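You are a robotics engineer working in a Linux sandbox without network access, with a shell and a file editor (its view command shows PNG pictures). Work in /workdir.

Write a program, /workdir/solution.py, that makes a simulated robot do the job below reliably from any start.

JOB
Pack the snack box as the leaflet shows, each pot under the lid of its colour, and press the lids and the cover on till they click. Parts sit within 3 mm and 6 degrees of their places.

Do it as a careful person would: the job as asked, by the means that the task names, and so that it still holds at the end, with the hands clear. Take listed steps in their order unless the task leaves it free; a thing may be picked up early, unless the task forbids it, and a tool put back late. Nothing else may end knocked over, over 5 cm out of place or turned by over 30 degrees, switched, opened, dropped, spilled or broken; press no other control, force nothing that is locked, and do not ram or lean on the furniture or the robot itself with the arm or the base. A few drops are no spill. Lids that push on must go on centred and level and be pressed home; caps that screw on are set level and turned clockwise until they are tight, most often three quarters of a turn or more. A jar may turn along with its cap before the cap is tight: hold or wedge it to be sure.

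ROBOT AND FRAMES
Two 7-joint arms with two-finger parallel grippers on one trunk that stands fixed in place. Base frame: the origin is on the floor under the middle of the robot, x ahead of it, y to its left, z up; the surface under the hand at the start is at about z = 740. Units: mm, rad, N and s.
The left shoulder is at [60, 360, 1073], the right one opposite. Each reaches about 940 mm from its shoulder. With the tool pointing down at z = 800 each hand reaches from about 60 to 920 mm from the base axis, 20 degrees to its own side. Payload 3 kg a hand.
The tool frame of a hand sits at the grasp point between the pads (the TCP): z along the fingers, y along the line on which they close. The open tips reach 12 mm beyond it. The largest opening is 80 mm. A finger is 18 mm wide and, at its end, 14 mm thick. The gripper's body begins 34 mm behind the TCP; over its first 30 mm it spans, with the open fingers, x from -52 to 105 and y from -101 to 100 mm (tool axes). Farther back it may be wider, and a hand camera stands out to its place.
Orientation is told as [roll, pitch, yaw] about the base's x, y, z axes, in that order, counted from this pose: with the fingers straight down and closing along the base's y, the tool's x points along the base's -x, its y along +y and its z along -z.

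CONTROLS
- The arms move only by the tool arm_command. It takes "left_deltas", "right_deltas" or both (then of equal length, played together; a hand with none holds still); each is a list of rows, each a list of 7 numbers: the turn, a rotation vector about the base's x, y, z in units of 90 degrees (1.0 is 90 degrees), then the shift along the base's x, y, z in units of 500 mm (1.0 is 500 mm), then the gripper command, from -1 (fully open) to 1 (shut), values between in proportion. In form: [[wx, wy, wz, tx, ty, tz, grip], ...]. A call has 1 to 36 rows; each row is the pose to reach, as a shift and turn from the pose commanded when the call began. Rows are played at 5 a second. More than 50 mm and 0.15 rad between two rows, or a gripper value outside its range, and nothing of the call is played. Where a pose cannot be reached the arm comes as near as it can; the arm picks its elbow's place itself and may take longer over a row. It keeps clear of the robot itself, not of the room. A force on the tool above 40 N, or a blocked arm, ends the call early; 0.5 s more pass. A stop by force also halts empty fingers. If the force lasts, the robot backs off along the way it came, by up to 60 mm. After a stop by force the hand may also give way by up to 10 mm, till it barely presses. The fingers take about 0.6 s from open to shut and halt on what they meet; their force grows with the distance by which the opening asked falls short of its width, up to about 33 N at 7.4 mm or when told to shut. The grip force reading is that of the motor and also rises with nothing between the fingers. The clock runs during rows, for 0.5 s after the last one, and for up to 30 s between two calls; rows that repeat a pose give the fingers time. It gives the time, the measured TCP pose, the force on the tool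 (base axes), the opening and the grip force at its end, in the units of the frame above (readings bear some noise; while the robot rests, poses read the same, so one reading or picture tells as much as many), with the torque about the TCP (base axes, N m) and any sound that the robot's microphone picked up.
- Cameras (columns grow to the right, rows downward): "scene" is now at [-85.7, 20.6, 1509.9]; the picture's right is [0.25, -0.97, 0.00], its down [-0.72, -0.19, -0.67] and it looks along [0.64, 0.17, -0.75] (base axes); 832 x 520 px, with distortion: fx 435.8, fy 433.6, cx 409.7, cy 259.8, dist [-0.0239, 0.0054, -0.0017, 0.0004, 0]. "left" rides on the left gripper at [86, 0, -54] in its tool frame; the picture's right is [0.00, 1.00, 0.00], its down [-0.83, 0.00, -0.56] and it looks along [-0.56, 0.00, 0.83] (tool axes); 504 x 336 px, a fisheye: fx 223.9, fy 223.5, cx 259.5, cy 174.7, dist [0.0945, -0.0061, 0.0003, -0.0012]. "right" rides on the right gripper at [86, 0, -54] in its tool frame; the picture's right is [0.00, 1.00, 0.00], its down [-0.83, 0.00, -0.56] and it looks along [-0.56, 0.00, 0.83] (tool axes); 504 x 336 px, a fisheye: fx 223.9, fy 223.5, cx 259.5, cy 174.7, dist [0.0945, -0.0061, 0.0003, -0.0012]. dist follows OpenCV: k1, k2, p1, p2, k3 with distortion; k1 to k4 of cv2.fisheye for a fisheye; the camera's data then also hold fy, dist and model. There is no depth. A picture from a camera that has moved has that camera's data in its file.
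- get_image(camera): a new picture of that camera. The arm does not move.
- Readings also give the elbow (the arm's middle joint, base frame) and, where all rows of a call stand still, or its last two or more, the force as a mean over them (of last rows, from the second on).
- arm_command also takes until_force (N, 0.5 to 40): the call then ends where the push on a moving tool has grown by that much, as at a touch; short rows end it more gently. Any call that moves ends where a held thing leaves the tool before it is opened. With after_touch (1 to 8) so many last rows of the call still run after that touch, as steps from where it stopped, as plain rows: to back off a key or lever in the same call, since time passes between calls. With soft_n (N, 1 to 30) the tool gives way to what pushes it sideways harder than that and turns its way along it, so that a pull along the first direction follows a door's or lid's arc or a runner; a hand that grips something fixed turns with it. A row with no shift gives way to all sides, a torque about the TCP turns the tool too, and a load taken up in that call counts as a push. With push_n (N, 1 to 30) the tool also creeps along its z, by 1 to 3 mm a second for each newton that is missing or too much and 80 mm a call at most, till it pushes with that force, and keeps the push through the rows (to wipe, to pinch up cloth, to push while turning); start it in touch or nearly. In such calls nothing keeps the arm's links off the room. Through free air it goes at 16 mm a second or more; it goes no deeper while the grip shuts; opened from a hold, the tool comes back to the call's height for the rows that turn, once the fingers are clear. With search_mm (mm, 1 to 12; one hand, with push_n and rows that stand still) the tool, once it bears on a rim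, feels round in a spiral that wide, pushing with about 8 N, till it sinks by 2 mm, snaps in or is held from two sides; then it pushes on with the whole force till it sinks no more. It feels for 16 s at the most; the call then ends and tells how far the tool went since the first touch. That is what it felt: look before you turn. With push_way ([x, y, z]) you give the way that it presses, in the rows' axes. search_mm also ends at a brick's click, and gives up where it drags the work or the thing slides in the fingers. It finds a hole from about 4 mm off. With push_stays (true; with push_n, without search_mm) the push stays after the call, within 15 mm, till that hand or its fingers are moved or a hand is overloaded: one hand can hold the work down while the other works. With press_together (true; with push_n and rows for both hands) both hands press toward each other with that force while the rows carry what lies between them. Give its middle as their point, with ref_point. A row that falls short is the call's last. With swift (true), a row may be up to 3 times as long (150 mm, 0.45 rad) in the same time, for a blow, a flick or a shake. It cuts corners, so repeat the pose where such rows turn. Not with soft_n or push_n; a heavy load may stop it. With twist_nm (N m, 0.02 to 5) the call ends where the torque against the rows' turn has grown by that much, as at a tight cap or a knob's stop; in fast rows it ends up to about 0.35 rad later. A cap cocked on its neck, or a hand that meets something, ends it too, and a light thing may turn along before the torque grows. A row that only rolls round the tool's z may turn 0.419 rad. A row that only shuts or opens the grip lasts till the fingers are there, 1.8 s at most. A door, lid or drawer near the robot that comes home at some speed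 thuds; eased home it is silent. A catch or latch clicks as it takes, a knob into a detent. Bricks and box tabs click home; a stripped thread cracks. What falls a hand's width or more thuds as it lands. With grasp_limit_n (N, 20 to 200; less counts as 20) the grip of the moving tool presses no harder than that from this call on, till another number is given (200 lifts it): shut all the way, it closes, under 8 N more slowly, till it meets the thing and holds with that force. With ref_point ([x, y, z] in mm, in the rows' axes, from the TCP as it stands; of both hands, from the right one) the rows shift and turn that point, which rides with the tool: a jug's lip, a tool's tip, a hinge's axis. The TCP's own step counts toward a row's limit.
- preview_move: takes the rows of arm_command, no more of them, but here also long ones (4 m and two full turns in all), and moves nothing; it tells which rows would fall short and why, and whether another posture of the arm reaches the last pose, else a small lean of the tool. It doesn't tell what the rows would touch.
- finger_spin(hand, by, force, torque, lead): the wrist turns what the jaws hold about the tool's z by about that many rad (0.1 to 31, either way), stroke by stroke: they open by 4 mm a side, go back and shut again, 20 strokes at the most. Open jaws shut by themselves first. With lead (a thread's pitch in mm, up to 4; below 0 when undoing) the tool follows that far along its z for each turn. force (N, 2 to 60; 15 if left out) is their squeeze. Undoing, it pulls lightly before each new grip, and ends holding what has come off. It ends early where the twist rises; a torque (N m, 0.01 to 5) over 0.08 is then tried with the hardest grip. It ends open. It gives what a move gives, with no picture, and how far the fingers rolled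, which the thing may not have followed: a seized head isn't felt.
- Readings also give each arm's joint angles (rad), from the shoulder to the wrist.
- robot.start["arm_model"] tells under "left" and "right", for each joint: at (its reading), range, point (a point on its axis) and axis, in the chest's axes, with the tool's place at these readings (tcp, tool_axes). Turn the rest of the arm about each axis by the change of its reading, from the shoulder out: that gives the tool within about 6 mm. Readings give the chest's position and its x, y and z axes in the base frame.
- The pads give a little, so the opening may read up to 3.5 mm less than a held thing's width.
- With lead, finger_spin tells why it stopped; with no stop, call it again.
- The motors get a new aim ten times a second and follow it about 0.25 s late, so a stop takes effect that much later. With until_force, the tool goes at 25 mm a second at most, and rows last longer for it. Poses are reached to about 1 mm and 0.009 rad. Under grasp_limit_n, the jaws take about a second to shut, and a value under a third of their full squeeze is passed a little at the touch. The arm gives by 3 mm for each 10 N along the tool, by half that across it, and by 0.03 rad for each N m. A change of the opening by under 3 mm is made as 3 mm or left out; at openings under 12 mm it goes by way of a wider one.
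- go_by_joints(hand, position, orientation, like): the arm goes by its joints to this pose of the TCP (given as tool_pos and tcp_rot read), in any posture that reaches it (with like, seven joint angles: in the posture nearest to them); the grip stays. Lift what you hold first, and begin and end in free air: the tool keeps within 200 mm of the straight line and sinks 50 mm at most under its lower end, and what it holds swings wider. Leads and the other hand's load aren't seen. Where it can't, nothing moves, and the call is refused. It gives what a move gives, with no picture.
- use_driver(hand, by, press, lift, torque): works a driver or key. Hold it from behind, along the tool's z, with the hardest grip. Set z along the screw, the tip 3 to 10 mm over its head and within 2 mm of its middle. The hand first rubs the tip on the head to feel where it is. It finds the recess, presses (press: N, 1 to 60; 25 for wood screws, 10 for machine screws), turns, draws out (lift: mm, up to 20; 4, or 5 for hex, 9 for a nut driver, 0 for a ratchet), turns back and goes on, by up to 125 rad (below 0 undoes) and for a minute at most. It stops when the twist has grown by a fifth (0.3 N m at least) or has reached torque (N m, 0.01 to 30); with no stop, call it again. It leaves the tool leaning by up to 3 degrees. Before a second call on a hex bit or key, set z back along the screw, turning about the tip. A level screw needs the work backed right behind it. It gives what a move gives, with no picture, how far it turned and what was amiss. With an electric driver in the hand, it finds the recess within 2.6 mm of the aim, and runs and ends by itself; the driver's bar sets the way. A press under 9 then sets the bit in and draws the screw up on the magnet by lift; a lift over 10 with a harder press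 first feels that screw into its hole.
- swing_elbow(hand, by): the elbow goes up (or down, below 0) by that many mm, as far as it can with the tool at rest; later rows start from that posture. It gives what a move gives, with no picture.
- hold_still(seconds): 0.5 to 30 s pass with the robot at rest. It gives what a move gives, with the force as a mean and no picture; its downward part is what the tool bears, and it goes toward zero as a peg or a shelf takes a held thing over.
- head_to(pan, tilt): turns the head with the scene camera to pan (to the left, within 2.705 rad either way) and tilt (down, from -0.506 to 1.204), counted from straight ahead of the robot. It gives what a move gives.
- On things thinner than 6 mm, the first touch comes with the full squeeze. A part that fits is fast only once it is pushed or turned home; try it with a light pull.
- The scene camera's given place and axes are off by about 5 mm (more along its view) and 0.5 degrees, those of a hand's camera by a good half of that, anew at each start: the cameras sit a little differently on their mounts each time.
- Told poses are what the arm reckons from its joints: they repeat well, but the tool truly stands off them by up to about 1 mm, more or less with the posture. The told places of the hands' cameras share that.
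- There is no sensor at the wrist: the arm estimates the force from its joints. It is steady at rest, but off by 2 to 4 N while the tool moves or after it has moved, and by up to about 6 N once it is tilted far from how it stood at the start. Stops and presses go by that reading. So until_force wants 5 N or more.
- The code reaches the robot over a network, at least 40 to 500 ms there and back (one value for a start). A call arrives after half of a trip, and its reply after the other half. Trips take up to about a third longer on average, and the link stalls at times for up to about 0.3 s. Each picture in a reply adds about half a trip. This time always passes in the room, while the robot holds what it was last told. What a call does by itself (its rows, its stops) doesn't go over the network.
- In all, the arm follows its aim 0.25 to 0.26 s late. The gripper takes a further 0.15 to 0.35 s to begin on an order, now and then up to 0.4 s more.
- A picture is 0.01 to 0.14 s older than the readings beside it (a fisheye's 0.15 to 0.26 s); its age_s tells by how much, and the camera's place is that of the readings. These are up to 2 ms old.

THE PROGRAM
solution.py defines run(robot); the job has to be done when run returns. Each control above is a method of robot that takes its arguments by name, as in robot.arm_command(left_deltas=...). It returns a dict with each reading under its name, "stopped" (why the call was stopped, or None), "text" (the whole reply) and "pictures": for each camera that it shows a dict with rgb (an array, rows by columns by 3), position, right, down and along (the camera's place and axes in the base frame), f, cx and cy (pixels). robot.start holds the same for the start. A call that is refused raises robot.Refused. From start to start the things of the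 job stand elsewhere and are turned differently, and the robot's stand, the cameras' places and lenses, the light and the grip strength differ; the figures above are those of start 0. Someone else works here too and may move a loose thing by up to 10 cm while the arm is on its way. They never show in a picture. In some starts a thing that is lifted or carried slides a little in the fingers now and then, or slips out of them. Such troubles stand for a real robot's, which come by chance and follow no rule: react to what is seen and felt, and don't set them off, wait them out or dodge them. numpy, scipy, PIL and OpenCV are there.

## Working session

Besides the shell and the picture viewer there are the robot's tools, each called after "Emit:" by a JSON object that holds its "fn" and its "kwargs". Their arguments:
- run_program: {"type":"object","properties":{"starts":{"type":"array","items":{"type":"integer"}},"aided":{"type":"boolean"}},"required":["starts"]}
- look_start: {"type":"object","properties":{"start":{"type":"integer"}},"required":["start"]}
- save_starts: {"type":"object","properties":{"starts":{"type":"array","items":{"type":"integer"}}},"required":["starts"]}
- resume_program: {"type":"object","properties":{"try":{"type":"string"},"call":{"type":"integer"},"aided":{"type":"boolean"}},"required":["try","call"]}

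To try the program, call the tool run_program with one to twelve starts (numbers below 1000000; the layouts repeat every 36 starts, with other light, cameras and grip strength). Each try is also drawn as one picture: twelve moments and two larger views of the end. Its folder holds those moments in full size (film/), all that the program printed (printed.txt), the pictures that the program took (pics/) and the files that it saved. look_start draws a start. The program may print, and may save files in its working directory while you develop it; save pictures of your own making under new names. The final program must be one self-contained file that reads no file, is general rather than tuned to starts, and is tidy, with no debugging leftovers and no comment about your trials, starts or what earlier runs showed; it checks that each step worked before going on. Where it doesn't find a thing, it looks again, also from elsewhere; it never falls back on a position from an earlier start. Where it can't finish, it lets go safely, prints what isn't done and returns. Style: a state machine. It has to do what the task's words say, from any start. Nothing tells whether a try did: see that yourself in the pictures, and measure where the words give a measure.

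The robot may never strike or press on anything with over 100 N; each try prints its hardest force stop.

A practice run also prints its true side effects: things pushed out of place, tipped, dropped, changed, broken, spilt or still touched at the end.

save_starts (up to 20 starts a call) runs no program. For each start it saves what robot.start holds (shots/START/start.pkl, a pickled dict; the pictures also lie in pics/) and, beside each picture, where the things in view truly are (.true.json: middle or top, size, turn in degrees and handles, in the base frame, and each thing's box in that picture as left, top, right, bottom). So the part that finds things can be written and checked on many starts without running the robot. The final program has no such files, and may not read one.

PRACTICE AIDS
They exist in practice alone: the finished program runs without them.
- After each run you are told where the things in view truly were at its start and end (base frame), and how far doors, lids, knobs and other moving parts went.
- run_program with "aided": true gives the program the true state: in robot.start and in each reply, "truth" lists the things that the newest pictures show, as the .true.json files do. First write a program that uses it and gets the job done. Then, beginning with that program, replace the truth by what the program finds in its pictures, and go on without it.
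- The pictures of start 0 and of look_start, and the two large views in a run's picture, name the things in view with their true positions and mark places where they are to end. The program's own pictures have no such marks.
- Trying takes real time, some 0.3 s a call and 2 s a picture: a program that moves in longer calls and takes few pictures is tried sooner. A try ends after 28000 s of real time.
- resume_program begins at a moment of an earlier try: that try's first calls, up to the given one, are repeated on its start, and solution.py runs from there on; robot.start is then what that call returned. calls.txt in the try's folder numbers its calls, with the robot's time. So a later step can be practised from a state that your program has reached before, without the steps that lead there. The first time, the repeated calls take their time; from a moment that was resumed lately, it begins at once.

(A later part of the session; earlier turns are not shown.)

```bash
cd /workdir && cat src/b_parts.py src/g_find.py
```

```text
# ---------------------------------------------------------------- the things

def span(half):
    return -half, half


def spins(count):
    return [pose(turn=2 * PI * k / count * Z) for k in range(count)]


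def same_way(at, before):
    """The pose or its half turn, whichever is headed more like the one before."""
    return max((at @ spin for spin in spins(2)), key=lambda way: way[:3, 0] @ before[:3, 0])


def skin(solid, spacing):
    """Points all over the surface of a solid, about `spacing` apart."""
    axes = [np.linspace(a, b, int((b - a) / spacing + 1.99)) for a, b in zip(solid.low, solid.high)]
    points = np.stack(np.meshgrid(*axes), -1).reshape(-1, 3)
    points = points[np.abs(solid.gap(points)) < 0.7 * spacing]
    for _ in range(3):
        heights = points @ solid.planes[:, :3].T + solid.planes[:, 3]
        points = points - solid.planes[heights.argmax(1), :3] * heights.max(1, keepdims=True)
    return points


class Shape:
    """`solids` make the coloured outline; `bulk` is what stands in the way."""

    def __init__(self, colour, solids, bulk=None):
        self.colour = colour
        self.solids = [Solid(points) for points in solids]
        self.bulk = self.solids if bulk is None else [Solid(points) for points in bulk]
        corners = np.vstack(solids)
        self.middle = (corners.min(0) + corners.max(0)) / 2
        self.radius = norm(corners - self.middle).max()
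        self.top = corners[:, 2].max() * Z
        self.over = pose(2 * self.middle[2] * Z, PI * X)        # turns it upside down where it lies
        self.corners = np.vstack([solid.points for solid in self.bulk])
        self.skin = np.vstack([skin(solid, 8) for solid in self.bulk])
        inner = np.vstack([s.middle + (skin(s, 6) - s.middle) * np.clip(1 - 5 / (s.high - s.low), 0.2, 0.9)
                           for s in self.solids])
        marks = [inner[0]]
        while len(marks) < 28:
            marks.append(inner[norm(inner[:, None] - marks).min(1).argmax()])
        self.marks = np.array(marks)


def resting(shape, turn, floor=TABLE):
    """The pose at that turn with its middle over the origin and its lowest point on the floor."""
    at = turn @ pose(-shape.middle)
    return raised(at, floor - apply(at, shape.corners)[:, 2].min())


def box_shape():
    """The box: its x runs toward the cutlery bay."""
    outside = [lathe((3.7, 0), (5.2, 1.5), (5.2, 18.7), (4.7, 19.8), (3.7, 20.2), half=(114.3, 61.2)),
               lathe((4.2, 17), (4.2, 26.2), (3.7, 27.2), (2.7, 27.7), half=(112.5, 59.45))]
    bulk = [block(span(120), span(67), (0, 4))]
    for side in (-1, 1):
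        bulk += [block(sorted((113 * side, 117 * side)), span(64), (0, 30)),
                 block(span(117), sorted((60 * side, 64 * side)), (0, 30))]
    bulk += [block((x, x + 4), span(60), (0, 30)) for x in (15, 43)]
    bulk += [block((52, 108), (y - 3, y + 3), (0, 28)) for y in (6, -46)]
    return Shape("teal", outside, bulk)


def divider_shape(colour, half, bridge):
    wings = [block(sorted((2.5 * side, half * side)), span(2.05), (0, 30), 0.5) for side in (-1, 1)]
    return Shape(colour, wings + [block(span(8), span(2.05), bridge, 0.5)])


def cutlery_shape(colour, *head):
    return Shape(colour, [block((-57, 18), span(7), (0, 12), 3.2), block((16, 24), span(4.5), (5, 8))] + list(head))


def cover_shape():
    """Only the handle has a colour."""
    handle = [block(span(49.9), span(8.75), (60.5, 73), 3.9)]
    handle += [block(sorted((36.6 * side, 47.3 * side)), span(7.5), (44.2, 65)) for side in (-1, 1)]
    return Shape("teal", handle, handle + [block(span(120.5), span(67.5), (0, 44.2))])


@dataclass
class Rest:
    """A way in which a part can lie, its long axis along x, and how it is gripped then."""
    turn: np.ndarray
    pads: float             # height of the middle of the pads
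    width: float            # between the pads
    alongs: tuple = (0,)    # where along x it may be gripped, best first


@dataclass(eq=False)
class Kind:
    """How a sort of part is handled. Its long axis is its x, and upright it stands on z = 0."""
    rests: list             # upright first
    twins: list             # turns that leave it the same
    entry: float            # how far above its seat it comes to the mouth
    hover: float            # how far above its seat the aim is taken
    release: float          # the opening that lets go of it in the box
    round: bool = False
    clicks: bool = False


def bar_rests(upright, on_side, alongs):
    return [Rest(pose(turn=quarters * PI / 2 * X), *grip, alongs)
            for quarters, grip in ((0, upright), (1, on_side), (3, on_side), (2, upright))]


OVER = pose(turn=PI * X)
HALF_TURNS = spins(2) + [raised(spin @ OVER, 46.1) for spin in spins(2)]
DIVIDER = Kind(bar_rests((23, 4), (4, 30), (0, 16, -16, 34, -34, 48, -48)), spins(2), 31, 45, 12)
ICE = Kind(bar_rests((39, 22.5), (14, 46), (0, 20, -20, 42, -42))[:2], HALF_TURNS, 27, 45, 30)
SPOON = Kind(bar_rests((11.5, 14), (13, 12), (-16, -24, -6, -34, -46, 8)), spins(1), 8, 40, 17.5)
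FORK = replace(SPOON, rests=SPOON.rests[:2], twins=[pose(), raised(OVER, 12)])      # the same on both sides
CUTLERY = SPOON, FORK
POT = Kind([Rest(pose(), 41, 54, (0, 3)), Rest(OVER, 34, 48), Rest(pose(turn=1.48 * Y), 25, 52, (-9, 9))],
           spins(48), 31, 62, 59, round=True)
LID = Kind([Rest(pose(), 10.5, 55.5, (0, 3)), Rest(OVER, 10.5, 55.5)], spins(48), 9, 50, 61, round=True, clicks=True)
COVER = Kind([Rest(pose(), 66, 18)], spins(2), 36, 50, 40, clicks=True)


@dataclass(eq=False)
class Thing:
    name: str
    shape: Shape
    kind: Kind = None
    seat: np.ndarray = None         # its place in the frame of the box
    base: "Thing" = None            # the part that it fits onto
    at: np.ndarray = None           # where it is, if that is known
    packed: bool = False
    clicked: bool = False
    tumbled: bool = False           # it may lie any way up
    unsure: bool = False            # pictures can't tell which way up
    blends: bool = False            # it may lie on a thing of its own colour
    hint: np.ndarray = None         # where it was last, once it is lost
    tries: int = 0
    checks: int = 0                 # how often it has been measured on its seat
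    trim: float = 0                 # how far along its x it is aimed, after it came to lie off the other way
    leeway: float = 0               # a misfit that can't be bettered
    bumps: list = field(default_factory=list)       # tool poses short of which the fingers landed on something

    @property
    def middle(self):
        return apply(self.at, self.shape.middle)

    def solids(self):
        return [] if self.at is None else [(solid, self.at) for solid in self.shape.bulk]


def packing_list():
    """The parts in the order of the leaflet."""
    across = PI / 2 * Z
    bowl = lathe((1, 9.1), (0.85, 6.4), (0.4, 3.7)) * (19.9, 11.4, 1) + (36.3, 0, 0)
    tines = [block((34, 56.8), (y - 2.3, y + 2.3), (4.6, 7.6), 0.8) for y in (-8.6, 0, 8.6)]
    white = Thing("white divider", divider_shape("white", 63.5, (0, 15)), DIVIDER, pose((-49, 0, 4)))
    parts = [
        white,
        Thing("yellow divider", divider_shape("yellow", 59.5, (15, 30)), DIVIDER, pose((-49, 0, 4), across), white),
        Thing("ice pack", Shape("blue", [block(span(58.5), span(11.3), (0, 46.1), 5.5)]), ICE,
              pose((31, 0, 4), across)),
        Thing("spoon", cutlery_shape("green", bowl), SPOON, pose((64, 0, 28), across)),
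        Thing("fork", cutlery_shape("orange", block((22, 38), span(10.9), (4.6, 7.6), 1), *tines), FORK,
              pose((96, -0.4, 28), across)),
    ]
    cells = {"red": (-82, 31), "green": (-16, 31), "yellow": (-82, -31), "purple": (-16, -31)}
    cup = [lathe((21, 0), (23, 2), (25.6, 36)), lathe((27, 35), (27, 36.4), (23.5, 44))]
    disc = [lathe((27.6, 0), (27.6, 9.3), (26.8, 10.2))]
    pots = [Thing(f"{colour} pot", Shape(colour, cup), POT, pose((*cell, 4))) for colour, cell in cells.items()]
    lids = [Thing(f"{pot.shape.colour} lid", Shape(pot.shape.colour, disc), LID, raised(pot.seat, 37), pot)
            for pot in pots]
    return parts + pots + lids + [Thing("cover", cover_shape(), COVER, pose((0, 0, 18)))]


def leaflet_shape():
    """The leaflet's board, leaning back toward its x."""
    return Shape("white", [apply(pose(turn=0.43 * Y), block((0, 5), span(215), (0, 310)))])


def drainer_shape():
    return Shape("white", [block(span(50), span(35), (0, 13))])


SHADE = Solid(block(span(113), span(60), (0, 36)))     # down in the box a pot's wall shows no colour


class Finder:
    """Keeps the poses in the world up to date from pictures."""

    def __init__(self, world):
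        self.world = world

    def peers(self, thing):
        return [other for other in self.world.known(thing) if other.shape.colour == thing.shape.colour]

    def colour(self, thing):
        """The colour within a thing's outline."""
        filled = thing is self.world.box and any(part.packed for part in self.world.parts)
        return "mixed" if filled else thing.shape.colour

    def rivals(self, thing):
        """The things that a search could take for this one."""
        if thing.kind is COVER and thing.tumbled:
            return []
        return [other for other in self.world.known(thing)
                if other is self.world.leaflet or other.kind is COVER and thing.shape.colour == "white"
                or other in self.peers(thing) and not thing.blends]

    def fit(self, thing, guess, views, doubt=FLAT, reaches=WIDE, screens=(), **options):
        if thing.kind and thing.kind.round and abs(guess[2, 2]) > 0.9:
            doubt = (*doubt[:5], 1e-3)
            box = self.world.box
            if norm((guess - box.at @ thing.seat)[:3, 3]) < 15:
                screens, options["vivid"] = [*screens, (SHADE, box.at)], True
        peers = [(solid, peer.at) for peer in self.peers(thing) for solid in peer.shape.solids
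                 if thing.kind is not COVER]
        others = self.world.beside(thing, guess) + list(screens)
        return fit(thing.shape, guess, views, others, peers, doubt, reaches, **options)

    def refit(self, thing, views, doubt=FLAT, reaches=WIDE, screens=()):
        """Measures a thing anew, if it still is where it was."""
        result = self.fit(thing, thing.at, views, doubt, reaches, screens, axes=turned(heading(thing.at[:3, 0]) * Z))
        if result.good:
            thing.at = result.at
        return result

    def anchor(self, views, screens=()):
        """Measures the box and pins the cameras to it, so that what else they show is measured from the box."""
        box = self.world.box
        views[0].doubt = np.full(6, 1e-5)
        result = self.fit(box, box.at, views, ANCHOR, WIDE, screens)
        if result.good:
            self.world.move_box(result.at)
            for view, camera in zip(views, result.cameras):
                view.at, view.doubt = camera, views[0].doubt
        return result.good

    def plainest(self, thing, guess, views, doubts, margin, **options):
        """Fits a thing within each of the doubts; a later one counts only if it fits clearly better."""
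        best = self.fit(thing, guess, views, doubts[0], **options)
        for doubt in doubts[1:]:
            result = self.fit(thing, guess, views, doubt, (24,) + WIDE, **options)
            if result.support > best.support + margin:
                best = result
        return best

    def in_hand(self, part, held, view, doubts):
        """The tool's pose in the part's frame after the part may have slid or turned, and how sure that is."""
        result = self.plainest(part, view.tool @ inverse(held), [view], doubts, 0.12, axes=view.tool[:3, :3], even=True)
        return inverse(result.at) @ view.tool if result.good else held, result.support

    def in_box(self, part, views):
        """Measures a part that has been set into the box. False if it isn't there, None if it is hidden."""
        guess = self.world.seat(part)
        doubts = SLOTTED if part.kind is DIVIDER else SEATED, PERCHED
        result = self.plainest(part, guess, views, doubts, 0.25, axes=guess[:3, :3])
        if result.count < 15:
            return None
        if result.support < (0.7 if part.kind is DIVIDER else 0.5):
            return False
        for rest in part.kind.rests[1:3] if part.kind in CUTLERY else ():
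            on_side = guess @ pose(7 * Z) @ rest.turn @ pose(-6 * Z)
            if self.fit(part, on_side, views, PERCHED, axes=guess[:3, :3]).support > result.support + 0.18:
                return False
        rise = (result.at - guess)[2, 3]
        part.at = raised(result.at, -rise * (abs(rise) < 2.5))
        return True

    def score(self, thing, result, views):
        marks = apply(result.at, thing.shape.marks)
        return result.support * agreement(marks, views, self.colour(thing)).mean() ** 0.5 * (result.count >= 20)

    def notch(self, part, at, views):
        """How clearly the views show a divider's slot where that pose has it: in the white one above, else below."""
        heights = np.arange(3, 13, 3) + 15 * (part.base is None)
        lines = apply(at, heights[:, None, None] * Z + np.arange(-9, 10, 1.5)[:, None] * X)
        total = 0
        for view in closest(views, part.middle):
            pixels, seen = view.project(lines)
            seen &= ~view.hidden(lines.reshape(-1, 3), view.screens + self.world.solids(part)).reshape(seen.shape)
            colours = np.log(sample(view.rgb, pixels[seen.all(1)]) + 20)
            total += np.minimum(*(norm(colours[:, 4:9] - colours[:, [end]]) for end in (0, -1))).max(1).sum()
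        return total

    def locate(self, thing, views, near=None):
        """Searches the views for a thing, all over the table or near a place."""
        world, shape, kind = self.world, thing.shape, thing.kind
        views = [view.without(self.rivals(thing)) for view in views]
        spots = grid((280, 1080), (-600, 760), 9 if kind else 15)
        if near is not None:
            spots = spots[norm(spots - level(near)) < 220]
        turns = [pose()] if not thing.tumbled else [rest.turn for rest in kind.rests]
        turns = [spin @ turn for turn in turns
                 for spin in spins(1 if kind and kind.round and abs(turn[2, 2]) > 0.9 else 36)]
        table = TABLE + 4 * (kind is DIVIDER and not thing.tumbled)
        best = 0.0, None
        levels = [([table], FLAT), (TABLE + np.array([4, 18, 32, 48]), FREE)]
        for floors, doubt in levels if thing.tumbled else levels[:1]:
            starts = [resting(shape, turn, floor) for turn in turns for floor in floors]
            found = guesses(shape, self.colour(thing), starts, spots, views, 10 if thing.tumbled else 5)
            if doubt is FREE:
                found += [at for at in (thing.at, world.seat(thing)) if at is not None]
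            for guess in found + [at @ shape.over for at in found if kind is SPOON and thing.tumbled]:
                close = closest(views, apply(guess, shape.middle))
                result = self.fit(thing, guess, close, doubt)
                sunk = thing.tumbled and doubt is FLAT and world.gap(apply(result.at, shape.skin), thing) < -1.5
                score = self.score(thing, result, close) - 0.1 * (doubt is FREE) - 0.13 * sunk
                if score > best[0] and apply(result.at, shape.corners)[:, 2].min() > TABLE - 3:
                    best = score, result.at
            if best[0] > 0.65:
                break
        thing.at = best[1] if best[0] > 0.45 else None
        if kind is DIVIDER and thing.tumbled and thing.at is not None:
            if self.notch(thing, thing.at @ shape.over, views) > 1.5 * self.notch(thing, thing.at, views) + 1.5:
                thing.at = thing.at @ shape.over
        thing.unsure = kind is LID and thing.tumbled and thing.at is not None
        if thing.unsure and thing.at[2, 2] < 0:
            thing.at = thing.at @ shape.over
        return thing.at is not None

    def locate_box(self, views):
        """Finds the box; if it was known, it is taken to be the same way round."""
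        box, before = self.world.box, self.world.box.at
        found = before is not None and self.locate(box, views, box.middle)
        found = found or self.locate(box, views)
        if before is not None:
            at, box.at = box.at, before
            if found:
                self.world.move_box(same_way(at, before))
        return found

    def locate_white(self, views):
        """White tells little on a bright table, but that divider stands beside the yellow one in the drainer."""
        world, (white, yellow) = self.world, self.world.parts[:2]
        best = 0.35, None, world.drainer.at
        for side in (1, -1) if yellow.at is not None else ():
            world.drainer.at = yellow.at @ pose((0, 21.75 * side, -4))
            guess = yellow.at @ pose(43.5 * side * Y)
            close = closest(views, apply(guess, white.shape.middle))
            result = self.fit(white, guess, close, (2, 2, 0.3, 0.002, 0.002, 0.02), NARROW)
            if self.score(white, result, close) > best[0]:
                best = self.score(white, result, close), result.at, world.drainer.at
        _, white.at, world.drainer.at = best
        white.tumbled &= white.at is None

    def search(self, part, views, near):
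        """Finds a lost part, upright or any other way up."""
        drainer, (white, yellow) = self.world.drainer, self.world.parts[:2]
        if part is white and not yellow.tumbled and not yellow.packed:
            before = yellow.at
            if self.locate(yellow, views, near):
                if before is not None and drainer.at is not None:
                    drainer.at = same_way(yellow.at, before) @ inverse(before) @ drainer.at
                self.locate_white(views)
            else:
                yellow.at = before
        if part.at is None and not self.locate(part, views, near) and not part.tumbled:
            part.tumbled = True
            part.tumbled = self.locate(part, views, near)

    def locate_all(self, views):
        """Large things first, so that they hide their own colour from the search for small ones."""
        for kind in (POT, COVER, ICE, LID, SPOON, FORK, DIVIDER):
            for part in self.world.parts[1:]:
                if part.kind is kind and part.at is None:
                    self.locate(part, views)
        if self.world.parts[0].at is None:
            self.locate_white(views)
```

```bash
cd /workdir && grep -h "RESULT\|INSPECT" runs/038_start141/log.txt; echo; grep -n "" runs/038_start141/log.txt | sed -n '/CARRY spoon/,/NEXT spoon/p' | cut -c1-200 | head -80
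```

```text
  RESULT white divider True misfit 0.11 seen [0.0 -0.4 -0.0] true [0.3 -0.4 0.0] yaw 0 tilt 0
  RESULT yellow divider True misfit 0.22 seen [-0.3 0.4 -0.0] true [-0.2 0.6 0.0] yaw 0 tilt 0
  RESULT ice pack True misfit 0.44 seen [-0.8 0.9 -0.0] true [-1.9 -0.1 0.0] yaw 0 tilt 0
  RESULT spoon False misfit 0.62 seen [-1.8 -0.2 -0.0] true [-2.1 -0.5 0.0] yaw 0 tilt 0
  RESULT fork True misfit 0.27 seen [-0.6 -0.5 -0.0] true [-0.6 -0.0 0.0] yaw 1 tilt 0
  RESULT red pot True misfit 0.63 seen [-1.0 1.6 0.0] true [-0.1 0.2 0.0] yaw 0 tilt 0
  RESULT green pot True misfit 0.40 seen [0.5 1.3 0.0] true [0.8 0.8 0.0] yaw 0 tilt 0
  RESULT yellow pot True misfit 1.21 seen [-1.5 3.2 0.0] true [-0.5 2.6 0.0] yaw 0 tilt 0
  RESULT purple pot True misfit 0.33 seen [1.2 0.4 -0.0] true [1.1 1.0 0.0] yaw 0 tilt 0
  RESULT red lid False misfit 0.59 seen [-0.8 1.6 0.0] true [-1.0 1.4 0.0] yaw 0 tilt 0
  RESULT red lid True misfit 0.16 seen [-0.3 -0.3 0.0] true [-0.3 -0.8 0.0] yaw 0 tilt 0
  RESULT green lid True misfit 0.51 seen [-1.0 1.2 0.0] true [-0.2 0.9 0.0] yaw 0 tilt 0
  RESULT yellow lid True misfit 0.36 seen [-0.2 1.1 0.0] true [0.4 1.4 0.0] yaw 0 tilt 0
  RESULT purple lid True misfit 0.13 seen [-0.1 0.2 0.0] true [-0.0 0.1 0.0] yaw 0 tilt 0
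INSPECT cover left #360 t733
  INSPECT ice pack True misfit 0.31 true [-1.9 -0.1 0.0] yaw 0 tilt 0
  INSPECT spoon True misfit 0.56 true [-2.9 0.7 0.0] yaw 0 tilt 0
  INSPECT fork True misfit 0.20 true [-0.6 -0.0 0.0] yaw 1 tilt 0
  INSPECT red lid True misfit 0.26 true [-0.3 -0.8 0.0] yaw 0 tilt 0
  INSPECT green lid True misfit 0.47 true [-0.2 0.9 0.0] yaw 0 tilt 0
  INSPECT yellow lid False misfit 0.77 true [0.4 1.4 0.0] yaw 0 tilt 0
  INSPECT purple lid True misfit 0.38 true [-0.0 0.1 0.0] yaw 0 tilt 0
  RESULT yellow lid True misfit 0.52 seen [-1.3 -0.7 -0.0] true [-1.1 -1.4 0.0] yaw 0 tilt 0
INSPECT cover left #382 t773
  INSPECT ice pack True misfit 0.36 true [-1.9 -0.1 0.0] yaw 0 tilt 0
  INSPECT spoon True misfit 0.64 true [-2.9 0.7 0.0] yaw 0 tilt 0
  INSPECT fork True misfit 0.21 true [-0.6 -0.0 0.0] yaw 1 tilt 0
  INSPECT red lid True misfit 0.32 true [-0.3 -0.8 0.0] yaw 0 tilt 0
  INSPECT green lid True misfit 0.46 true [-0.2 0.9 0.0] yaw 0 tilt 0
  INSPECT yellow lid True misfit 0.26 true [-1.1 -1.4 0.0] yaw 0 tilt 0
  INSPECT purple lid True misfit 0.38 true [-0.0 0.1 0.0] yaw 0 tilt 0
  RESULT cover True misfit 0.17 seen [-0.1 -0.6 -0.0] true [0.0 0.0 0.0] yaw 0 tilt 0

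191:CARRY spoon left #129 t272
192:    #130 l 22 d [-83.1 -333.4 47.6] -> [608.1 74.3 822.5] F [0.1 -1.1 -1.5] w 13.2 J [0.5 0.6 -0.1]  
193:INSERT spoon left #130 t277
194:   fit spoon v[45] s0.75 n242 moved [-0.4 0.3 0.1] err [-0.7 -0.4 -0.2] yaw -0.2 tilt 0/0 
195:   fit spoon v[45] s0.80 n244 moved [-0.4 0.4 0.4] err [-0.7 -0.3 0.2] yaw -0.2 tilt 0/0 
196:   fit spoon v[45] s0.98 n245 moved [-0.6 1.2 1.9] err [-0.8 0.4 1.6] yaw -0.2 tilt 2/0 
197:   fit box v[45] s0.95 n201 moved [-0.2 1.4 -0.4] err [0.0 -0.0 -0.3] yaw -0.1 tilt 0/0 
198:    #132 l 5 d [0.3 0.6 -25.7] -> [608.0 74.7 796.9] F [0.6 -0.6 -0.6] w 13.2 J [0.5 0.6 -0.0]  
199:    #133 l 17 d [0.1 0.0 -23.0] -> [608.7 74.4 783.7] F [0.4 -0.5 -1.2] w 13.2 J [0.5 0.7 -0.0] STOP row 12 the force on the tool changed b 
200:  LOW 2.9
201:    #134 l 7 d [0.0 0.0 0.0] -> [608.8 74.4 784.0] F [0.9 -0.2 -0.3] w 16.8 J [0.5 0.7 -0.0]  
202:    #135 l 7 d [0.0 0.0 40.0] -> [607.9 75.2 823.8] F [-0.8 -1.2 -1.8] w 17.1 J [0.5 0.6 -0.0]  
203:CHECK spoon left #135 t286
204:    #136 l 5 d [-0.6 0.6 15.9] -> [607.6 75.5 839.0] F [0.2 -1.0 -1.9] w 17.1 J [0.5 0.5 -0.1]  
205:    #138 l 15 d [-0.2 0.2 0.2] -> [607.1 75.8 840.1] F [-1.0 -1.1 -1.9] w 17.1 J [0.8 0.6 -0.3]  
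206:   fit box v[46, 47] s0.96 n358 moved [-0.2 -0.2 -0.2] err [-0.2 -0.2 -0.5] yaw -0.2 tilt 0/0 
207:   fit spoon v[46, 47] s0.91 n204 moved [0.5 -1.7 0.8] err [-0.5 -0.6 0.3] yaw -0.1 tilt 1/0 
208:   fit spoon v[46, 47] s0.90 n204 moved [0.9 -1.7 0.6] err [-0.4 -0.6 0.2] yaw -0.2 tilt 4/0 
209:   fit spoon v[46, 47] s0.63 n205 moved [0.5 -1.9 1.5] err [-0.6 -0.8 8.0] yaw -0.6 tilt 104/0 
210:   fit spoon v[46, 47] s0.60 n206 moved [0.1 -0.6 -0.6] err [-0.8 0.7 6.0] yaw -1.0 tilt 80/0 
211:  RESULT spoon False misfit 0.62 seen [-1.8 -0.2 -0.0] true [-2.1 -0.5 0.0] yaw 0 tilt 0
212:NEXT spoon left #139 t291
```

```bash
cd /workdir && for d in runs/03[1-8]*; do [ -f $d/log.txt ] && grep -h "RESULT spoon\|RESULT fork\|RESULT ice" $d/log.txt | grep true | sed "s|^|$(basename $d)|" | cut -c1-120; done | head -70
```

```text
031_start16  RESULT ice pack True misfit 0.25 seen [-0.6 0.2 0.0] true [-0.9 0.6 0.0] yaw 0 tilt 0
031_start16  RESULT spoon True misfit 0.18 seen [0.5 -0.1 -0.0] true [0.9 0.2 0.0] yaw 0 tilt 0
031_start16  RESULT fork True misfit 0.41 seen [1.2 -0.1 -0.0] true [2.0 -0.4 0.0] yaw 0 tilt 0
031_start19  RESULT ice pack True misfit 0.28 seen [0.3 0.8 -0.0] true [-0.4 -0.1 0.0] yaw 0 tilt 0
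031_start19  RESULT spoon True misfit 0.35 seen [0.2 -1.0 0.0] true [0.2 -0.1 0.0] yaw 0 tilt 0
031_start19  RESULT fork True misfit 0.44 seen [1.3 0.1 -0.0] true [1.4 -0.2 0.0] yaw 0 tilt 0
031_start19  RESULT fork False misfit 0.73 seen [-2.2 0.2 -0.0] true [-0.8 0.0 0.0] yaw -1 tilt 0
031_start19  RESULT fork True misfit 0.66 seen [1.9 0.5 0.0] true [2.0 0.6 0.0] yaw 0 tilt 0
031_start2  RESULT ice pack True misfit 0.23 seen [-0.1 0.0 0.0] true [-0.2 -0.3 0.0] yaw 0 tilt 0
031_start2  RESULT spoon True misfit 0.22 seen [0.3 -0.5 -0.0] true [0.9 -0.4 0.0] yaw 0 tilt 0
031_start2  RESULT fork True misfit 0.17 seen [0.2 0.4 -0.0] true [-0.3 0.7 0.0] yaw 0 tilt 0
031_start2  RESULT fork True misfit 0.52 seen [1.4 0.3 -0.0] true [1.5 -0.2 0.0] yaw 0 tilt 0
031_start22  RESULT ice pack True misfit 0.34 seen [0.6 0.7 0.0] true [1.3 0.8 0.0] yaw 0 tilt 0
031_start22  RESULT spoon True misfit 0.45 seen [1.3 -0.3 0.0] true [1.3 -0.8 0.0] yaw 0 tilt 0
031_start22  RESULT fork True misfit 0.42 seen [1.0 0.7 0.0] true [0.6 0.6 0.0] yaw 1 tilt 180
033_start14  RESULT ice pack True misfit 0.26 seen [0.3 -0.0 -0.0] true [0.7 0.4 0.0] yaw 0 tilt 0
033_start14  RESULT spoon True misfit 0.33 seen [-0.5 -0.8 0.0] true [-2.3 -0.6 0.0] yaw 0 tilt 0
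033_start14  RESULT fork True misfit 0.27 seen [0.3 0.7 -0.0] true [0.2 -0.5 0.0] yaw 0 tilt 0
033_start6  RESULT ice pack True misfit 0.40 seen [0.9 0.2 -0.0] true [1.2 0.9 0.0] yaw 0 tilt 0
033_start6  RESULT spoon True misfit 0.17 seen [-0.4 -0.4 0.0] true [-1.0 -0.8 0.0] yaw 0 tilt 0
034_start11  RESULT ice pack True misfit 0.56 seen [1.3 0.7 -0.0] true [0.9 0.8 0.0] yaw 0 tilt 0
034_start11  RESULT spoon True misfit 0.38 seen [-0.8 -0.7 0.0] true [-1.6 -0.2 0.0] yaw -1 tilt 0
034_start11  RESULT fork True misfit 0.17 seen [0.4 -0.2 -0.0] true [0.5 -0.0 0.0] yaw 0 tilt 0
034_start26  RESULT ice pack True misfit 0.34 seen [0.6 -0.5 -0.0] true [1.2 0.0 0.0] yaw 1 tilt 0
034_start26  RESULT spoon True misfit 0.32 seen [0.2 -1.0 -0.0] true [0.5 -0.1 0.0] yaw 0 tilt 0
034_start26  RESULT fork True misfit 0.32 seen [0.9 -0.3 -0.0] true [1.7 -0.1 0.0] yaw 0 tilt 0
034_start6  RESULT ice pack True misfit 0.18 seen [0.1 -0.3 -0.0] true [0.4 -0.3 0.0] yaw 0 tilt 0
034_start6  RESULT spoon True misfit 0.25 seen [0.3 -0.7 -0.0] true [1.0 -0.5 0.0] yaw 0 tilt 0
034_start6  RESULT fork True misfit 0.07 seen [-0.0 -0.0 -0.0] true [0.3 0.1 0.0] yaw 0 tilt 0
034_start6  RESULT spoon True misfit 0.48 seen [0.4 -1.3 -0.0] true [1.0 -0.5 0.0] yaw 0 tilt 0
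034_start6  RESULT fork True misfit 0.47 seen [1.3 -0.3 -0.0] true [1.5 -0.7 0.0] yaw 0 tilt 0
034_start9  RESULT ice pack True misfit 0.10 seen [0.3 0.3 0.0] true [0.3 -0.3 0.0] yaw 0 tilt 180
034_start9  RESULT spoon True misfit 0.45 seen [-0.7 -1.1 0.0] true [-0.3 -0.4 0.0] yaw 0 tilt 0
034_start9  RESULT fork True misfit 0.21 seen [0.6 0.2 0.0] true [0.9 -0.1 0.0] yaw 0 tilt 0
037_start137  RESULT ice pack True misfit 0.09 seen [-0.4 -0.2 0.0] true [0.0 0.0 0.0] yaw 0 tilt 0
038_start125  RESULT ice pack True misfit 0.19 seen [-0.1 0.2 -0.0] true [0.2 0.6 0.0] yaw 0 tilt 0
038_start125  RESULT spoon True misfit 0.32 seen [-1.0 -0.1 0.0] true [-0.5 -0.8 0.0] yaw 0 tilt 0
038_start125  RESULT fork True misfit 0.27 seen [-0.9 0.2 0.0] true [-0.3 -0.1 0.0] yaw 0 tilt 0
038_start137  RESULT ice pack True misfit 0.21 seen [0.4 0.2 -0.0] true [0.0 0.0 0.0] yaw 0 tilt 0
038_start137  RESULT spoon True misfit 0.47 seen [-1.4 0.2 0.0] true [-2.0 0.0 0.0] yaw 0 tilt 0
038_start137  RESULT fork True misfit 0.19 seen [0.5 0.3 -0.0] true [0.4 0.0 0.0] yaw 0 tilt 0
038_start141  RESULT ice pack True misfit 0.44 seen [-0.8 0.9 -0.0] true [-1.9 -0.1 0.0] yaw 0 tilt 0
038_start141  RESULT spoon False misfit 0.62 seen [-1.8 -0.2 -0.0] true [-2.1 -0.5 0.0] yaw 0 tilt 0
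038_start141  RESULT fork True misfit 0.27 seen [-0.6 -0.5 -0.0] true [-0.6 -0.0 0.0] yaw 1 tilt 0
```

```bash
cd /workdir && sed -n '150,260p' runs/038_start141/log.txt | cut -c1-170
```

```text
   fit ice pack v[36, 37] s0.97 n159 moved [-1.1 -0.9 1.0] err [-0.9 -0.7 1.0] yaw -0.1 tilt 1/0 
  RESULT ice pack True misfit 0.44 seen [-0.8 0.9 -0.0] true [-1.9 -0.1 0.0] yaw 0 tilt 0
NEXT ice pack left #102 t210
PLAN spoon left #102 t210
  pick STAGE left c17 lean41 slack15 open36 [-48.7 0.0 17.0]
APPROACH spoon left #102 t210
    #103 l 25 d [288.9 404.9 -33.1] -> [857.7 509.8 816.6] F [-1.6 -0.8 -0.4] w 36.0 J [-0.2 1.2 -0.1]  
   fit spoon v[38] s0.97 n107 moved [-0.2 0.6 -0.0] err [0.0 -1.0 -0.0] yaw 0.1 tilt 0/0 
GRASP spoon left #104 t216
    #105 l 3 d [-0.5 0.5 -9.9] -> [856.8 510.5 807.0] F [-0.5 -0.7 -0.9] w 36.0 J [-0.2 1.2 -0.1]  
    #106 l 13 d [0.1 0.0 -50.0] -> [856.9 510.4 757.1] F [-1.3 -1.6 -0.3] w 36.0 J [-0.2 1.3 -0.1]  
  LOW 0.2
   fit spoon v[39] s0.90 n117 moved [-0.1 0.0 -0.0] err [-0.1 -0.9 -0.0] yaw -0.1 tilt 0/0 
    #108 l 3 d [0.1 0.2 -0.1] -> [856.9 510.4 757.1] F [-1.2 -1.6 -0.3] w 36.0 J [-0.2 1.3 -0.1]  
    #109 l 7 d [0.0 0.0 0.0] -> [856.9 510.4 757.1] F [0.1 -0.4 -0.5] w 13.2 J [-0.2 1.3 -0.1]  
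    #110 l 6 d [0.0 0.0 20.0] -> [857.4 510.4 776.7] F [-0.9 -1.0 -1.8] w 13.2 J [-0.2 1.3 -0.1]  
STAGE spoon left #110 t226
    #111 l 29 d [-128.2 -111.8 63.1] -> [729.4 399.2 840.4] F [1.2 0.2 -2.0] w 13.2 J [0.2 1.0 -0.3]  
    #112 l 11 d [-14.9 -13.0 -33.0] -> [714.0 385.9 807.1] F [0.5 -1.4 -2.2] w 13.2 J [0.3 1.1 -0.3]  
    #113 l 26 d [0.0 -0.0 -58.0] -> [714.7 385.7 757.0] F [1.1 0.0 -1.4] w 13.2 J [0.2 1.2 -0.3] STOP row 24 the force on the tool changed b 
  LOW -0.1
    #114 l 7 d [0.0 0.0 0.0] -> [714.7 385.7 757.0] F [1.1 0.0 -1.3] w 31.2 J [0.2 1.2 -0.3]  
    #115 l 7 d [0.0 0.0 40.0] -> [714.0 385.9 796.5] F [0.5 -0.5 -2.3] w 31.2 J [0.3 1.1 -0.3]  
FIND spoon left #115 t245
    #116 l 23 d [-46.6 -29.4 117.4] -> [667.5 356.1 914.0] F [0.3 -1.1 -2.3] w 31.2 J [0.6 0.4 -0.6]  
    #118 l 15 d [-52.4 58.3 0.1] -> [614.8 414.8 913.7] F [-0.1 -0.8 -2.1] w 31.2 J [0.3 0.3 -0.4]  
    #120 l 15 d [42.2 66.1 0.1] -> [657.4 480.7 914.4] F [-0.7 -0.4 -2.0] w 31.2 J [0.0 0.4 -0.2]  
   locate spoon True  [0.92 0.60 0.92 0.60 0.50] err [0.3 -1.1 -0.0] yaw -0.7 tilt 0/0 0s
PLAN spoon left #121 t258
  pick PACK left c2 lean0 slack158 open36 [-16.4 -0.0 15.0]
APPROACH spoon left #121 t258
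    #122 l 14 d [34.2 -74.1 -99.3] -> [691.9 406.8 814.9] F [-0.1 -0.4 -2.7] w 36.3 J [0.2 0.6 -0.2]  
   fit spoon v[43] s0.96 n98 moved [-0.4 0.2 0.0] err [-0.1 -0.9 0.0] yaw -0.9 tilt 0/0 
GRASP spoon left #123 t262
    #124 l 3 d [-0.5 0.1 -10.0] -> [691.0 406.8 804.9] F [0.1 -0.5 -1.0] w 36.3 J [0.2 0.7 -0.2]  
    #125 l 12 d [0.1 -0.0 -50.0] -> [691.2 406.5 754.8] F [1.2 -0.4 -1.7] w 36.3 J [0.1 0.8 -0.2]  
  LOW -0.2
   fit spoon v[44] s0.76 n118 moved [-0.2 0.7 0.0] err [-0.3 -0.2 0.1] yaw -0.6 tilt 0/0 
    #127 l 3 d [-0.1 0.8 0.1] -> [691.2 407.6 754.6] F [-0.2 -0.4 -1.6] w 36.3 J [0.1 0.8 -0.2]  
    #128 l 7 d [0.0 0.0 0.0] -> [691.2 407.6 754.7] F [-0.7 -0.2 -0.7] w 13.2 J [0.1 0.8 -0.2]  
    #129 l 6 d [0.0 0.0 20.0] -> [691.2 407.6 775.1] F [0.0 -0.5 -1.8] w 13.2 J [0.1 0.7 -0.2]  
CARRY spoon left #129 t272
    #130 l 22 d [-83.1 -333.4 47.6] -> [608.1 74.3 822.5] F [0.1 -1.1 -1.5] w 13.2 J [0.5 0.6 -0.1]  
INSERT spoon left #130 t277
   fit spoon v[45] s0.75 n242 moved [-0.4 0.3 0.1] err [-0.7 -0.4 -0.2] yaw -0.2 tilt 0/0 
   fit spoon v[45] s0.80 n244 moved [-0.4 0.4 0.4] err [-0.7 -0.3 0.2] yaw -0.2 tilt 0/0 
   fit spoon v[45] s0.98 n245 moved [-0.6 1.2 1.9] err [-0.8 0.4 1.6] yaw -0.2 tilt 2/0 
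   fit box v[45] s0.95 n201 moved [-0.2 1.4 -0.4] err [0.0 -0.0 -0.3] yaw -0.1 tilt 0/0 
    #132 l 5 d [0.3 0.6 -25.7] -> [608.0 74.7 796.9] F [0.6 -0.6 -0.6] w 13.2 J [0.5 0.6 -0.0]  
    #133 l 17 d [0.1 0.0 -23.0] -> [608.7 74.4 783.7] F [0.4 -0.5 -1.2] w 13.2 J [0.5 0.7 -0.0] STOP row 12 the force on the tool changed b 
  LOW 2.9
    #134 l 7 d [0.0 0.0 0.0] -> [608.8 74.4 784.0] F [0.9 -0.2 -0.3] w 16.8 J [0.5 0.7 -0.0]  
    #135 l 7 d [0.0 0.0 40.0] -> [607.9 75.2 823.8] F [-0.8 -1.2 -1.8] w 17.1 J [0.5 0.6 -0.0]  
CHECK spoon left #135 t286
    #136 l 5 d [-0.6 0.6 15.9] -> [607.6 75.5 839.0] F [0.2 -1.0 -1.9] w 17.1 J [0.5 0.5 -0.1]  
    #138 l 15 d [-0.2 0.2 0.2] -> [607.1 75.8 840.1] F [-1.0 -1.1 -1.9] w 17.1 J [0.8 0.6 -0.3]  
   fit box v[46, 47] s0.96 n358 moved [-0.2 -0.2 -0.2] err [-0.2 -0.2 -0.5] yaw -0.2 tilt 0/0 
   fit spoon v[46, 47] s0.91 n204 moved [0.5 -1.7 0.8] err [-0.5 -0.6 0.3] yaw -0.1 tilt 1/0 
   fit spoon v[46, 47] s0.90 n204 moved [0.9 -1.7 0.6] err [-0.4 -0.6 0.2] yaw -0.2 tilt 4/0 
   fit spoon v[46, 47] s0.63 n205 moved [0.5 -1.9 1.5] err [-0.6 -0.8 8.0] yaw -0.6 tilt 104/0 
   fit spoon v[46, 47] s0.60 n206 moved [0.1 -0.6 -0.6] err [-0.8 0.7 6.0] yaw -1.0 tilt 80/0 
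  RESULT spoon False misfit 0.62 seen [-1.8 -0.2 -0.0] true [-2.1 -0.5 0.0] yaw 0 tilt 0
NEXT spoon left #139 t291
PLAN spoon left #139 t291
NEXT spoon left #139 t291
PLAN fork left #139 t291
  pick PACK left c1 lean0 slack120 open36 [-16.1 -0.0 15.0]
APPROACH fork left #139 t291
    #140 l 15 d [110.3 423.5 -24.8] -> [718.0 499.3 814.7] F [-0.8 -0.4 -1.2] w 36.0 J [0.1 0.7 -0.3]  
   fit fork v[48] s0.90 n151 moved [-0.7 0.3 -0.0] err [-0.3 -1.0 -0.0] yaw 0.1 tilt 0/0 
GRASP fork left #141 t296
    #142 l 3 d [-0.8 0.2 -9.9] -> [717.0 499.2 804.8] F [0.0 -1.3 -1.5] w 36.0 J [0.1 0.8 -0.3]  
    #143 l 12 d [0.0 0.0 -50.0] -> [717.1 499.0 755.2] F [-0.1 -1.1 -1.4] w 36.0 J [0.0 0.9 -0.3]  
  LOW 0.2
   fit fork v[49] s0.85 n194 moved [-0.2 -0.4 -0.0] err [-0.4 -1.4 -0.0] yaw 0.0 tilt 0/0 
    #145 l 3 d [-0.2 -0.3 -0.1] -> [717.1 499.0 755.2] F [-0.2 -1.1 -1.3] w 36.0 J [0.0 0.9 -0.3]  
    #146 l 7 d [0.0 0.0 0.0] -> [717.1 498.9 755.2] F [-0.2 -1.1 -1.6] w 13.2 J [0.1 0.9 -0.3]  
    #147 l 6 d [0.0 0.0 20.0] -> [717.2 499.0 774.8] F [-0.1 -1.0 -2.2] w 13.2 J [0.1 0.8 -0.3]  
CARRY fork left #147 t307
    #148 l 25 d [-77.9 -418.9 47.9] -> [638.7 80.4 822.6] F [0.0 0.1 -2.8] w 13.2 J [0.5 0.6 -0.0]  
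INSERT fork left #148 t312
   fit fork v[50] s0.58 n430 moved [-0.4 -0.4 0.2] err [-0.0 -0.7 0.4] yaw -0.1 tilt 0/0 
   fit fork v[50] s0.56 n437 moved [-0.4 -0.3 0.5] err [-0.0 -0.6 0.7] yaw -0.1 tilt 0/0 
   fit fork v[50] s0.57 n437 moved [-0.4 -0.2 0.9] err [-0.0 -0.5 1.2] yaw -0.1 tilt 0/0 
   fit box v[50] s0.96 n134 moved [-0.4 0.1 -0.0] err [-0.6 -0.1 -0.5] yaw -0.1 tilt 0/0 
    #150 l 5 d [0.1 0.6 -24.1] -> [639.0 81.1 798.7] F [-0.7 -0.1 -1.7] w 13.2 J [0.5 0.7 -0.0]  
    #151 l 17 d [0.0 -0.1 -23.0] -> [639.7 80.5 783.1] F [-1.0 0.1 -1.5] w 13.2 J [0.5 0.7 -0.0] STOP row 14 the force on the tool changed b 
  LOW 0.4
    #152 l 7 d [0.0 0.0 0.0] -> [639.2 80.6 783.1] F [-0.8 0.2 -2.3] w 17.1 J [0.5 0.7 -0.0]  
    #153 l 7 d [0.0 0.0 40.0] -> [638.8 80.7 822.7] F [-0.9 -0.2 -3.2] w 17.1 J [0.5 0.6 -0.0]  
CHECK fork left #153 t322
    #154 l 5 d [-0.6 0.1 16.6] -> [638.6 80.8 839.9] F [-0.4 -1.0 -1.1] w 17.1 J [0.5 0.6 -0.0]  
    #156 l 15 d [-0.1 0.1 -0.1] -> [638.6 80.8 838.9] F [0.6 -1.8 -1.3] w 17.1 J [0.7 0.6 -0.3]  
   fit box v[51, 52] s0.93 n254 moved [-2.5 -0.3 -0.0] err [-1.1 -0.4 -0.5] yaw -0.1 tilt 0/0 
   fit fork v[51, 52] s0.83 n299 moved [0.6 -0.5 -0.2] err [-0.7 -0.6 -0.5] yaw -0.3 tilt 0/0 
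   fit fork v[51, 52] s0.83 n299 moved [0.6 -0.5 -0.3] err [-0.6 -0.6 -0.5] yaw -0.3 tilt 0/0 
   fit fork v[51, 52] s0.76 n263 moved [0.3 0.2 -0.0] err [-1.0 0.2 6.7] yaw -0.4 tilt 92/0 
  RESULT fork True misfit 0.27 seen [-0.6 -0.5 -0.0] true [-0.6 -0.0 0.0] yaw 1 tilt 0
NEXT fork left #157 t328
PLAN red pot left #157 t328
    #158 l 18 d [-238.6 439.2 160.6] -> [399.5 520.4 999.8] F [-0.5 -0.3 -1.5] w 17.1 J [0.2 -0.5 -0.6]  
  pick PACK right c0 lean0 slack430 open76 [-0.0 -0.0 44.5]
APPROACH red pot right #158 t333
    #159 r 17 d [-34.7 353.3 -155.8] -> [365.5 -166.7 844.7] F [0.2 -1.3 1.2] w 75.9 J [0.7 -0.0 -0.1]  
   fit red pot v[53] s0.86 n153 moved [-0.6 0.1 -0.0] err [-0.4 -0.6 -0.2] tilt 0/0 
GRASP red pot right #160 t337
    #161 r 3 d [-0.7 0.1 -10.1] -> [364.9 -166.6 834.4] F [-0.5 -1.0 2.2] w 75.9 J [0.7 0.0 -0.1]  
    #162 r 13 d [-0.1 0.0 -50.0] -> [364.9 -167.1 784.3] F [1.0 0.0 2.5] w 75.9 J [0.6 0.2 -0.0]  
  LOW 0.0
   fit red pot v[54] s0.92 n153 moved [-0.5 -0.1 0.0] err [-0.9 -0.6 -0.2] tilt 0/0 
    #164 r 3 d [-0.6 0.1 0.0] -> [364.3 -166.1 784.5] F [0.8 -0.5 1.1] w 75.9 J [0.6 0.2 -0.0]  
```

```bash
cd /workdir && cat dev/base.py | head -50; cat dev/plan36.py | head -40
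```

```text
import sys,pickle,glob,json,time,os
for _f in sorted(glob.glob('/workdir/src/*.py')): exec(compile(open(_f).read(),_f,'exec'))
NAMES={'teal snack box':'box','green toddler spoon':'spoon','orange toddler fork':'fork','snack box cover':'cover','small drainer':'drainer'}
def short(n): return NAMES.get(n,n.replace('snack ','').replace('pot lid','lid'))
def tpose(t):
    a=np.radians(t['yaw'])+(PI/2 if short(t['name']) in('spoon','fork','ice pack') else 0)
    return pose(t['centre'][:2]+[t['foot_top_z'][0]],a*Z)
def truth(i):
    T={}
    for c in ['scene','left','right']:
        for t in json.load(open(f'/workdir/shots/{i}/pics/000_{c}.true.json'))['things']: T[short(t['name'])]=tpose(t)
    return T
def draw(v,items,others=(),s=2,cam=None,crop=None,peers=()):
    im=cv2.resize(np.clip(v.rgb*1.1,0,255).astype(np.uint8),None,fx=s,fy=s,interpolation=cv2.INTER_CUBIC); cam=v.at if cam is None else cam; U=[]
    for sh,at in items:
        P,N,sc=v.outline(sh,at,[o for o in others if o[1] is not at],list(peers),cam)
        if not len(P): continue
        off,ok=v.edges(P,N,sc,sh.colour,2,cam); uv=(v.project(P,cam)[0]+0.5)*s-0.5; U.append(uv)
        for u,o,k in zip(uv,off,ok): cv2.circle(im,(int(round(u[0])),int(round(u[1]))),1 if s>1.2 else 0,(0,0,255) if k and abs(o)<1.1 else (255,0,255),-1)
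    if crop:
        U=np.vstack(U) if U else np.array([[250*s,170*s]]); c=((U.min(0)+U.max(0))/2).astype(int); im=cv2.copyMakeBorder(im,crop,crop,crop,crop,0)[c[1]+crop//2:c[1]+crop//2+crop,c[0]+crop//2:c[0]+crop//2+crop]
    return im
def mosaic(ims,cols,name='a.png'):
    ims=list(ims); H=max(i.shape[0] for i in ims);W=max(i.shape[1] for i in ims)
    ims=[cv2.copyMakeBorder(i,0,H-i.shape[0],0,W-i.shape[1],0) for i in ims]
    while len(ims)%cols: ims.append(np.zeros_like(ims[0]))
    cv2.imwrite('/workdir/v/'+name,np.vstack([np.hstack(ims[k:k+cols]) for k in range(0,len(ims),cols)])[:,:,::-1])
def load(run):
    V,F=pickle.load(open(glob.glob(f'/workdir/runs/{run}*/log.pkl')[0] if '_' not in run else f'/workdir/runs/{run}/log.pkl','rb')); out=[]
    for k,(p,mount,doubt,gains,scr,T) in enumerate(V):
        v=View(p,mount,doubt,gains,list(zip([TIP,SHANK,TIP,SHANK,PALM],scr))); v.index=k; v.T=T; out.append(v)
    return out,F
_W=[]
def world():
    if not _W: _W.append(World([Reach('left'),Reach('right')]))
    return _W[0]
def setup(f):
    W=world()
    for t in W.things: t.at=f[7][t.name]
    return W,next(t for t in W.things if t.name==f[0])
def showfit(V,f,k=0,s=2,crop=None):
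    W,t=setup(f); return draw(V[f[1][k]],[(t.shape,f[3])],W.solids(t),s,f[5][k],crop,[(so,p.at) for p in Finder(W).peers(t) for so in p.shape.solids])
exec(open('base.py').read())
LF=pickle.load(open('leaflets.pkl','rb')); A=[Reach('left'),Reach('right')]; W=World(A)
def desc(pk,at):
    t=at@pk.grasp.tool; sk=np.degrees(norm(turn_of(inverse(pk.grasp.held)@pk.grasp.tool)))
    return f"{pk.aim.name} {pk.arm.side[0]} c{pk.cost:.0f} ln{np.degrees(lean(-t[:3,2])):.0f} sk{sk:.0f} x{pk.grasp.held[0,3]:.0f} sl{pk.arm.slack(t):.0f} rm{W.room(t,pk.opening,p if pk.aim is Aim.DRAG else None):.0f}"
for i in map(int,sys.argv[1:]) if sys.argv[1:] else range(36):
    T=truth(i); t0=time.time(); msg=[]
    T.setdefault('drainer',pose((T['white divider'][:3,3]+T['yellow divider'][:3,3])/2-4*Z,turn_of(T['white divider'])))
    for t in W.things: t.at=T.get(t.name); t.packed=False
    W.leaflet.at=LF[i]
    for p in W.parts:
        pk=W.pick(p)
        if pk is None: msg.append(p.name+': NONE')
        elif pk.aim is not Aim.PACK or pk.cost>8.5:
            m=p.name+': '+desc(pk,p.at)
            if pk.aim is Aim.STAGE:
                pk.arm.at=p.at@pk.grasp.held; st=W.staging(p,pk.arm,pk.grasp.held); m+=' ->'+('NOSPOT' if st is None else '%.0f'%norm(level(st[:3,3]-p.at[:3,3])))
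            msg.append(m)
        p.at=W.seat(p); p.packed=True
    print(i,'%.0fs'%(time.time()-t0),' | '.join(msg),flush=True)
```

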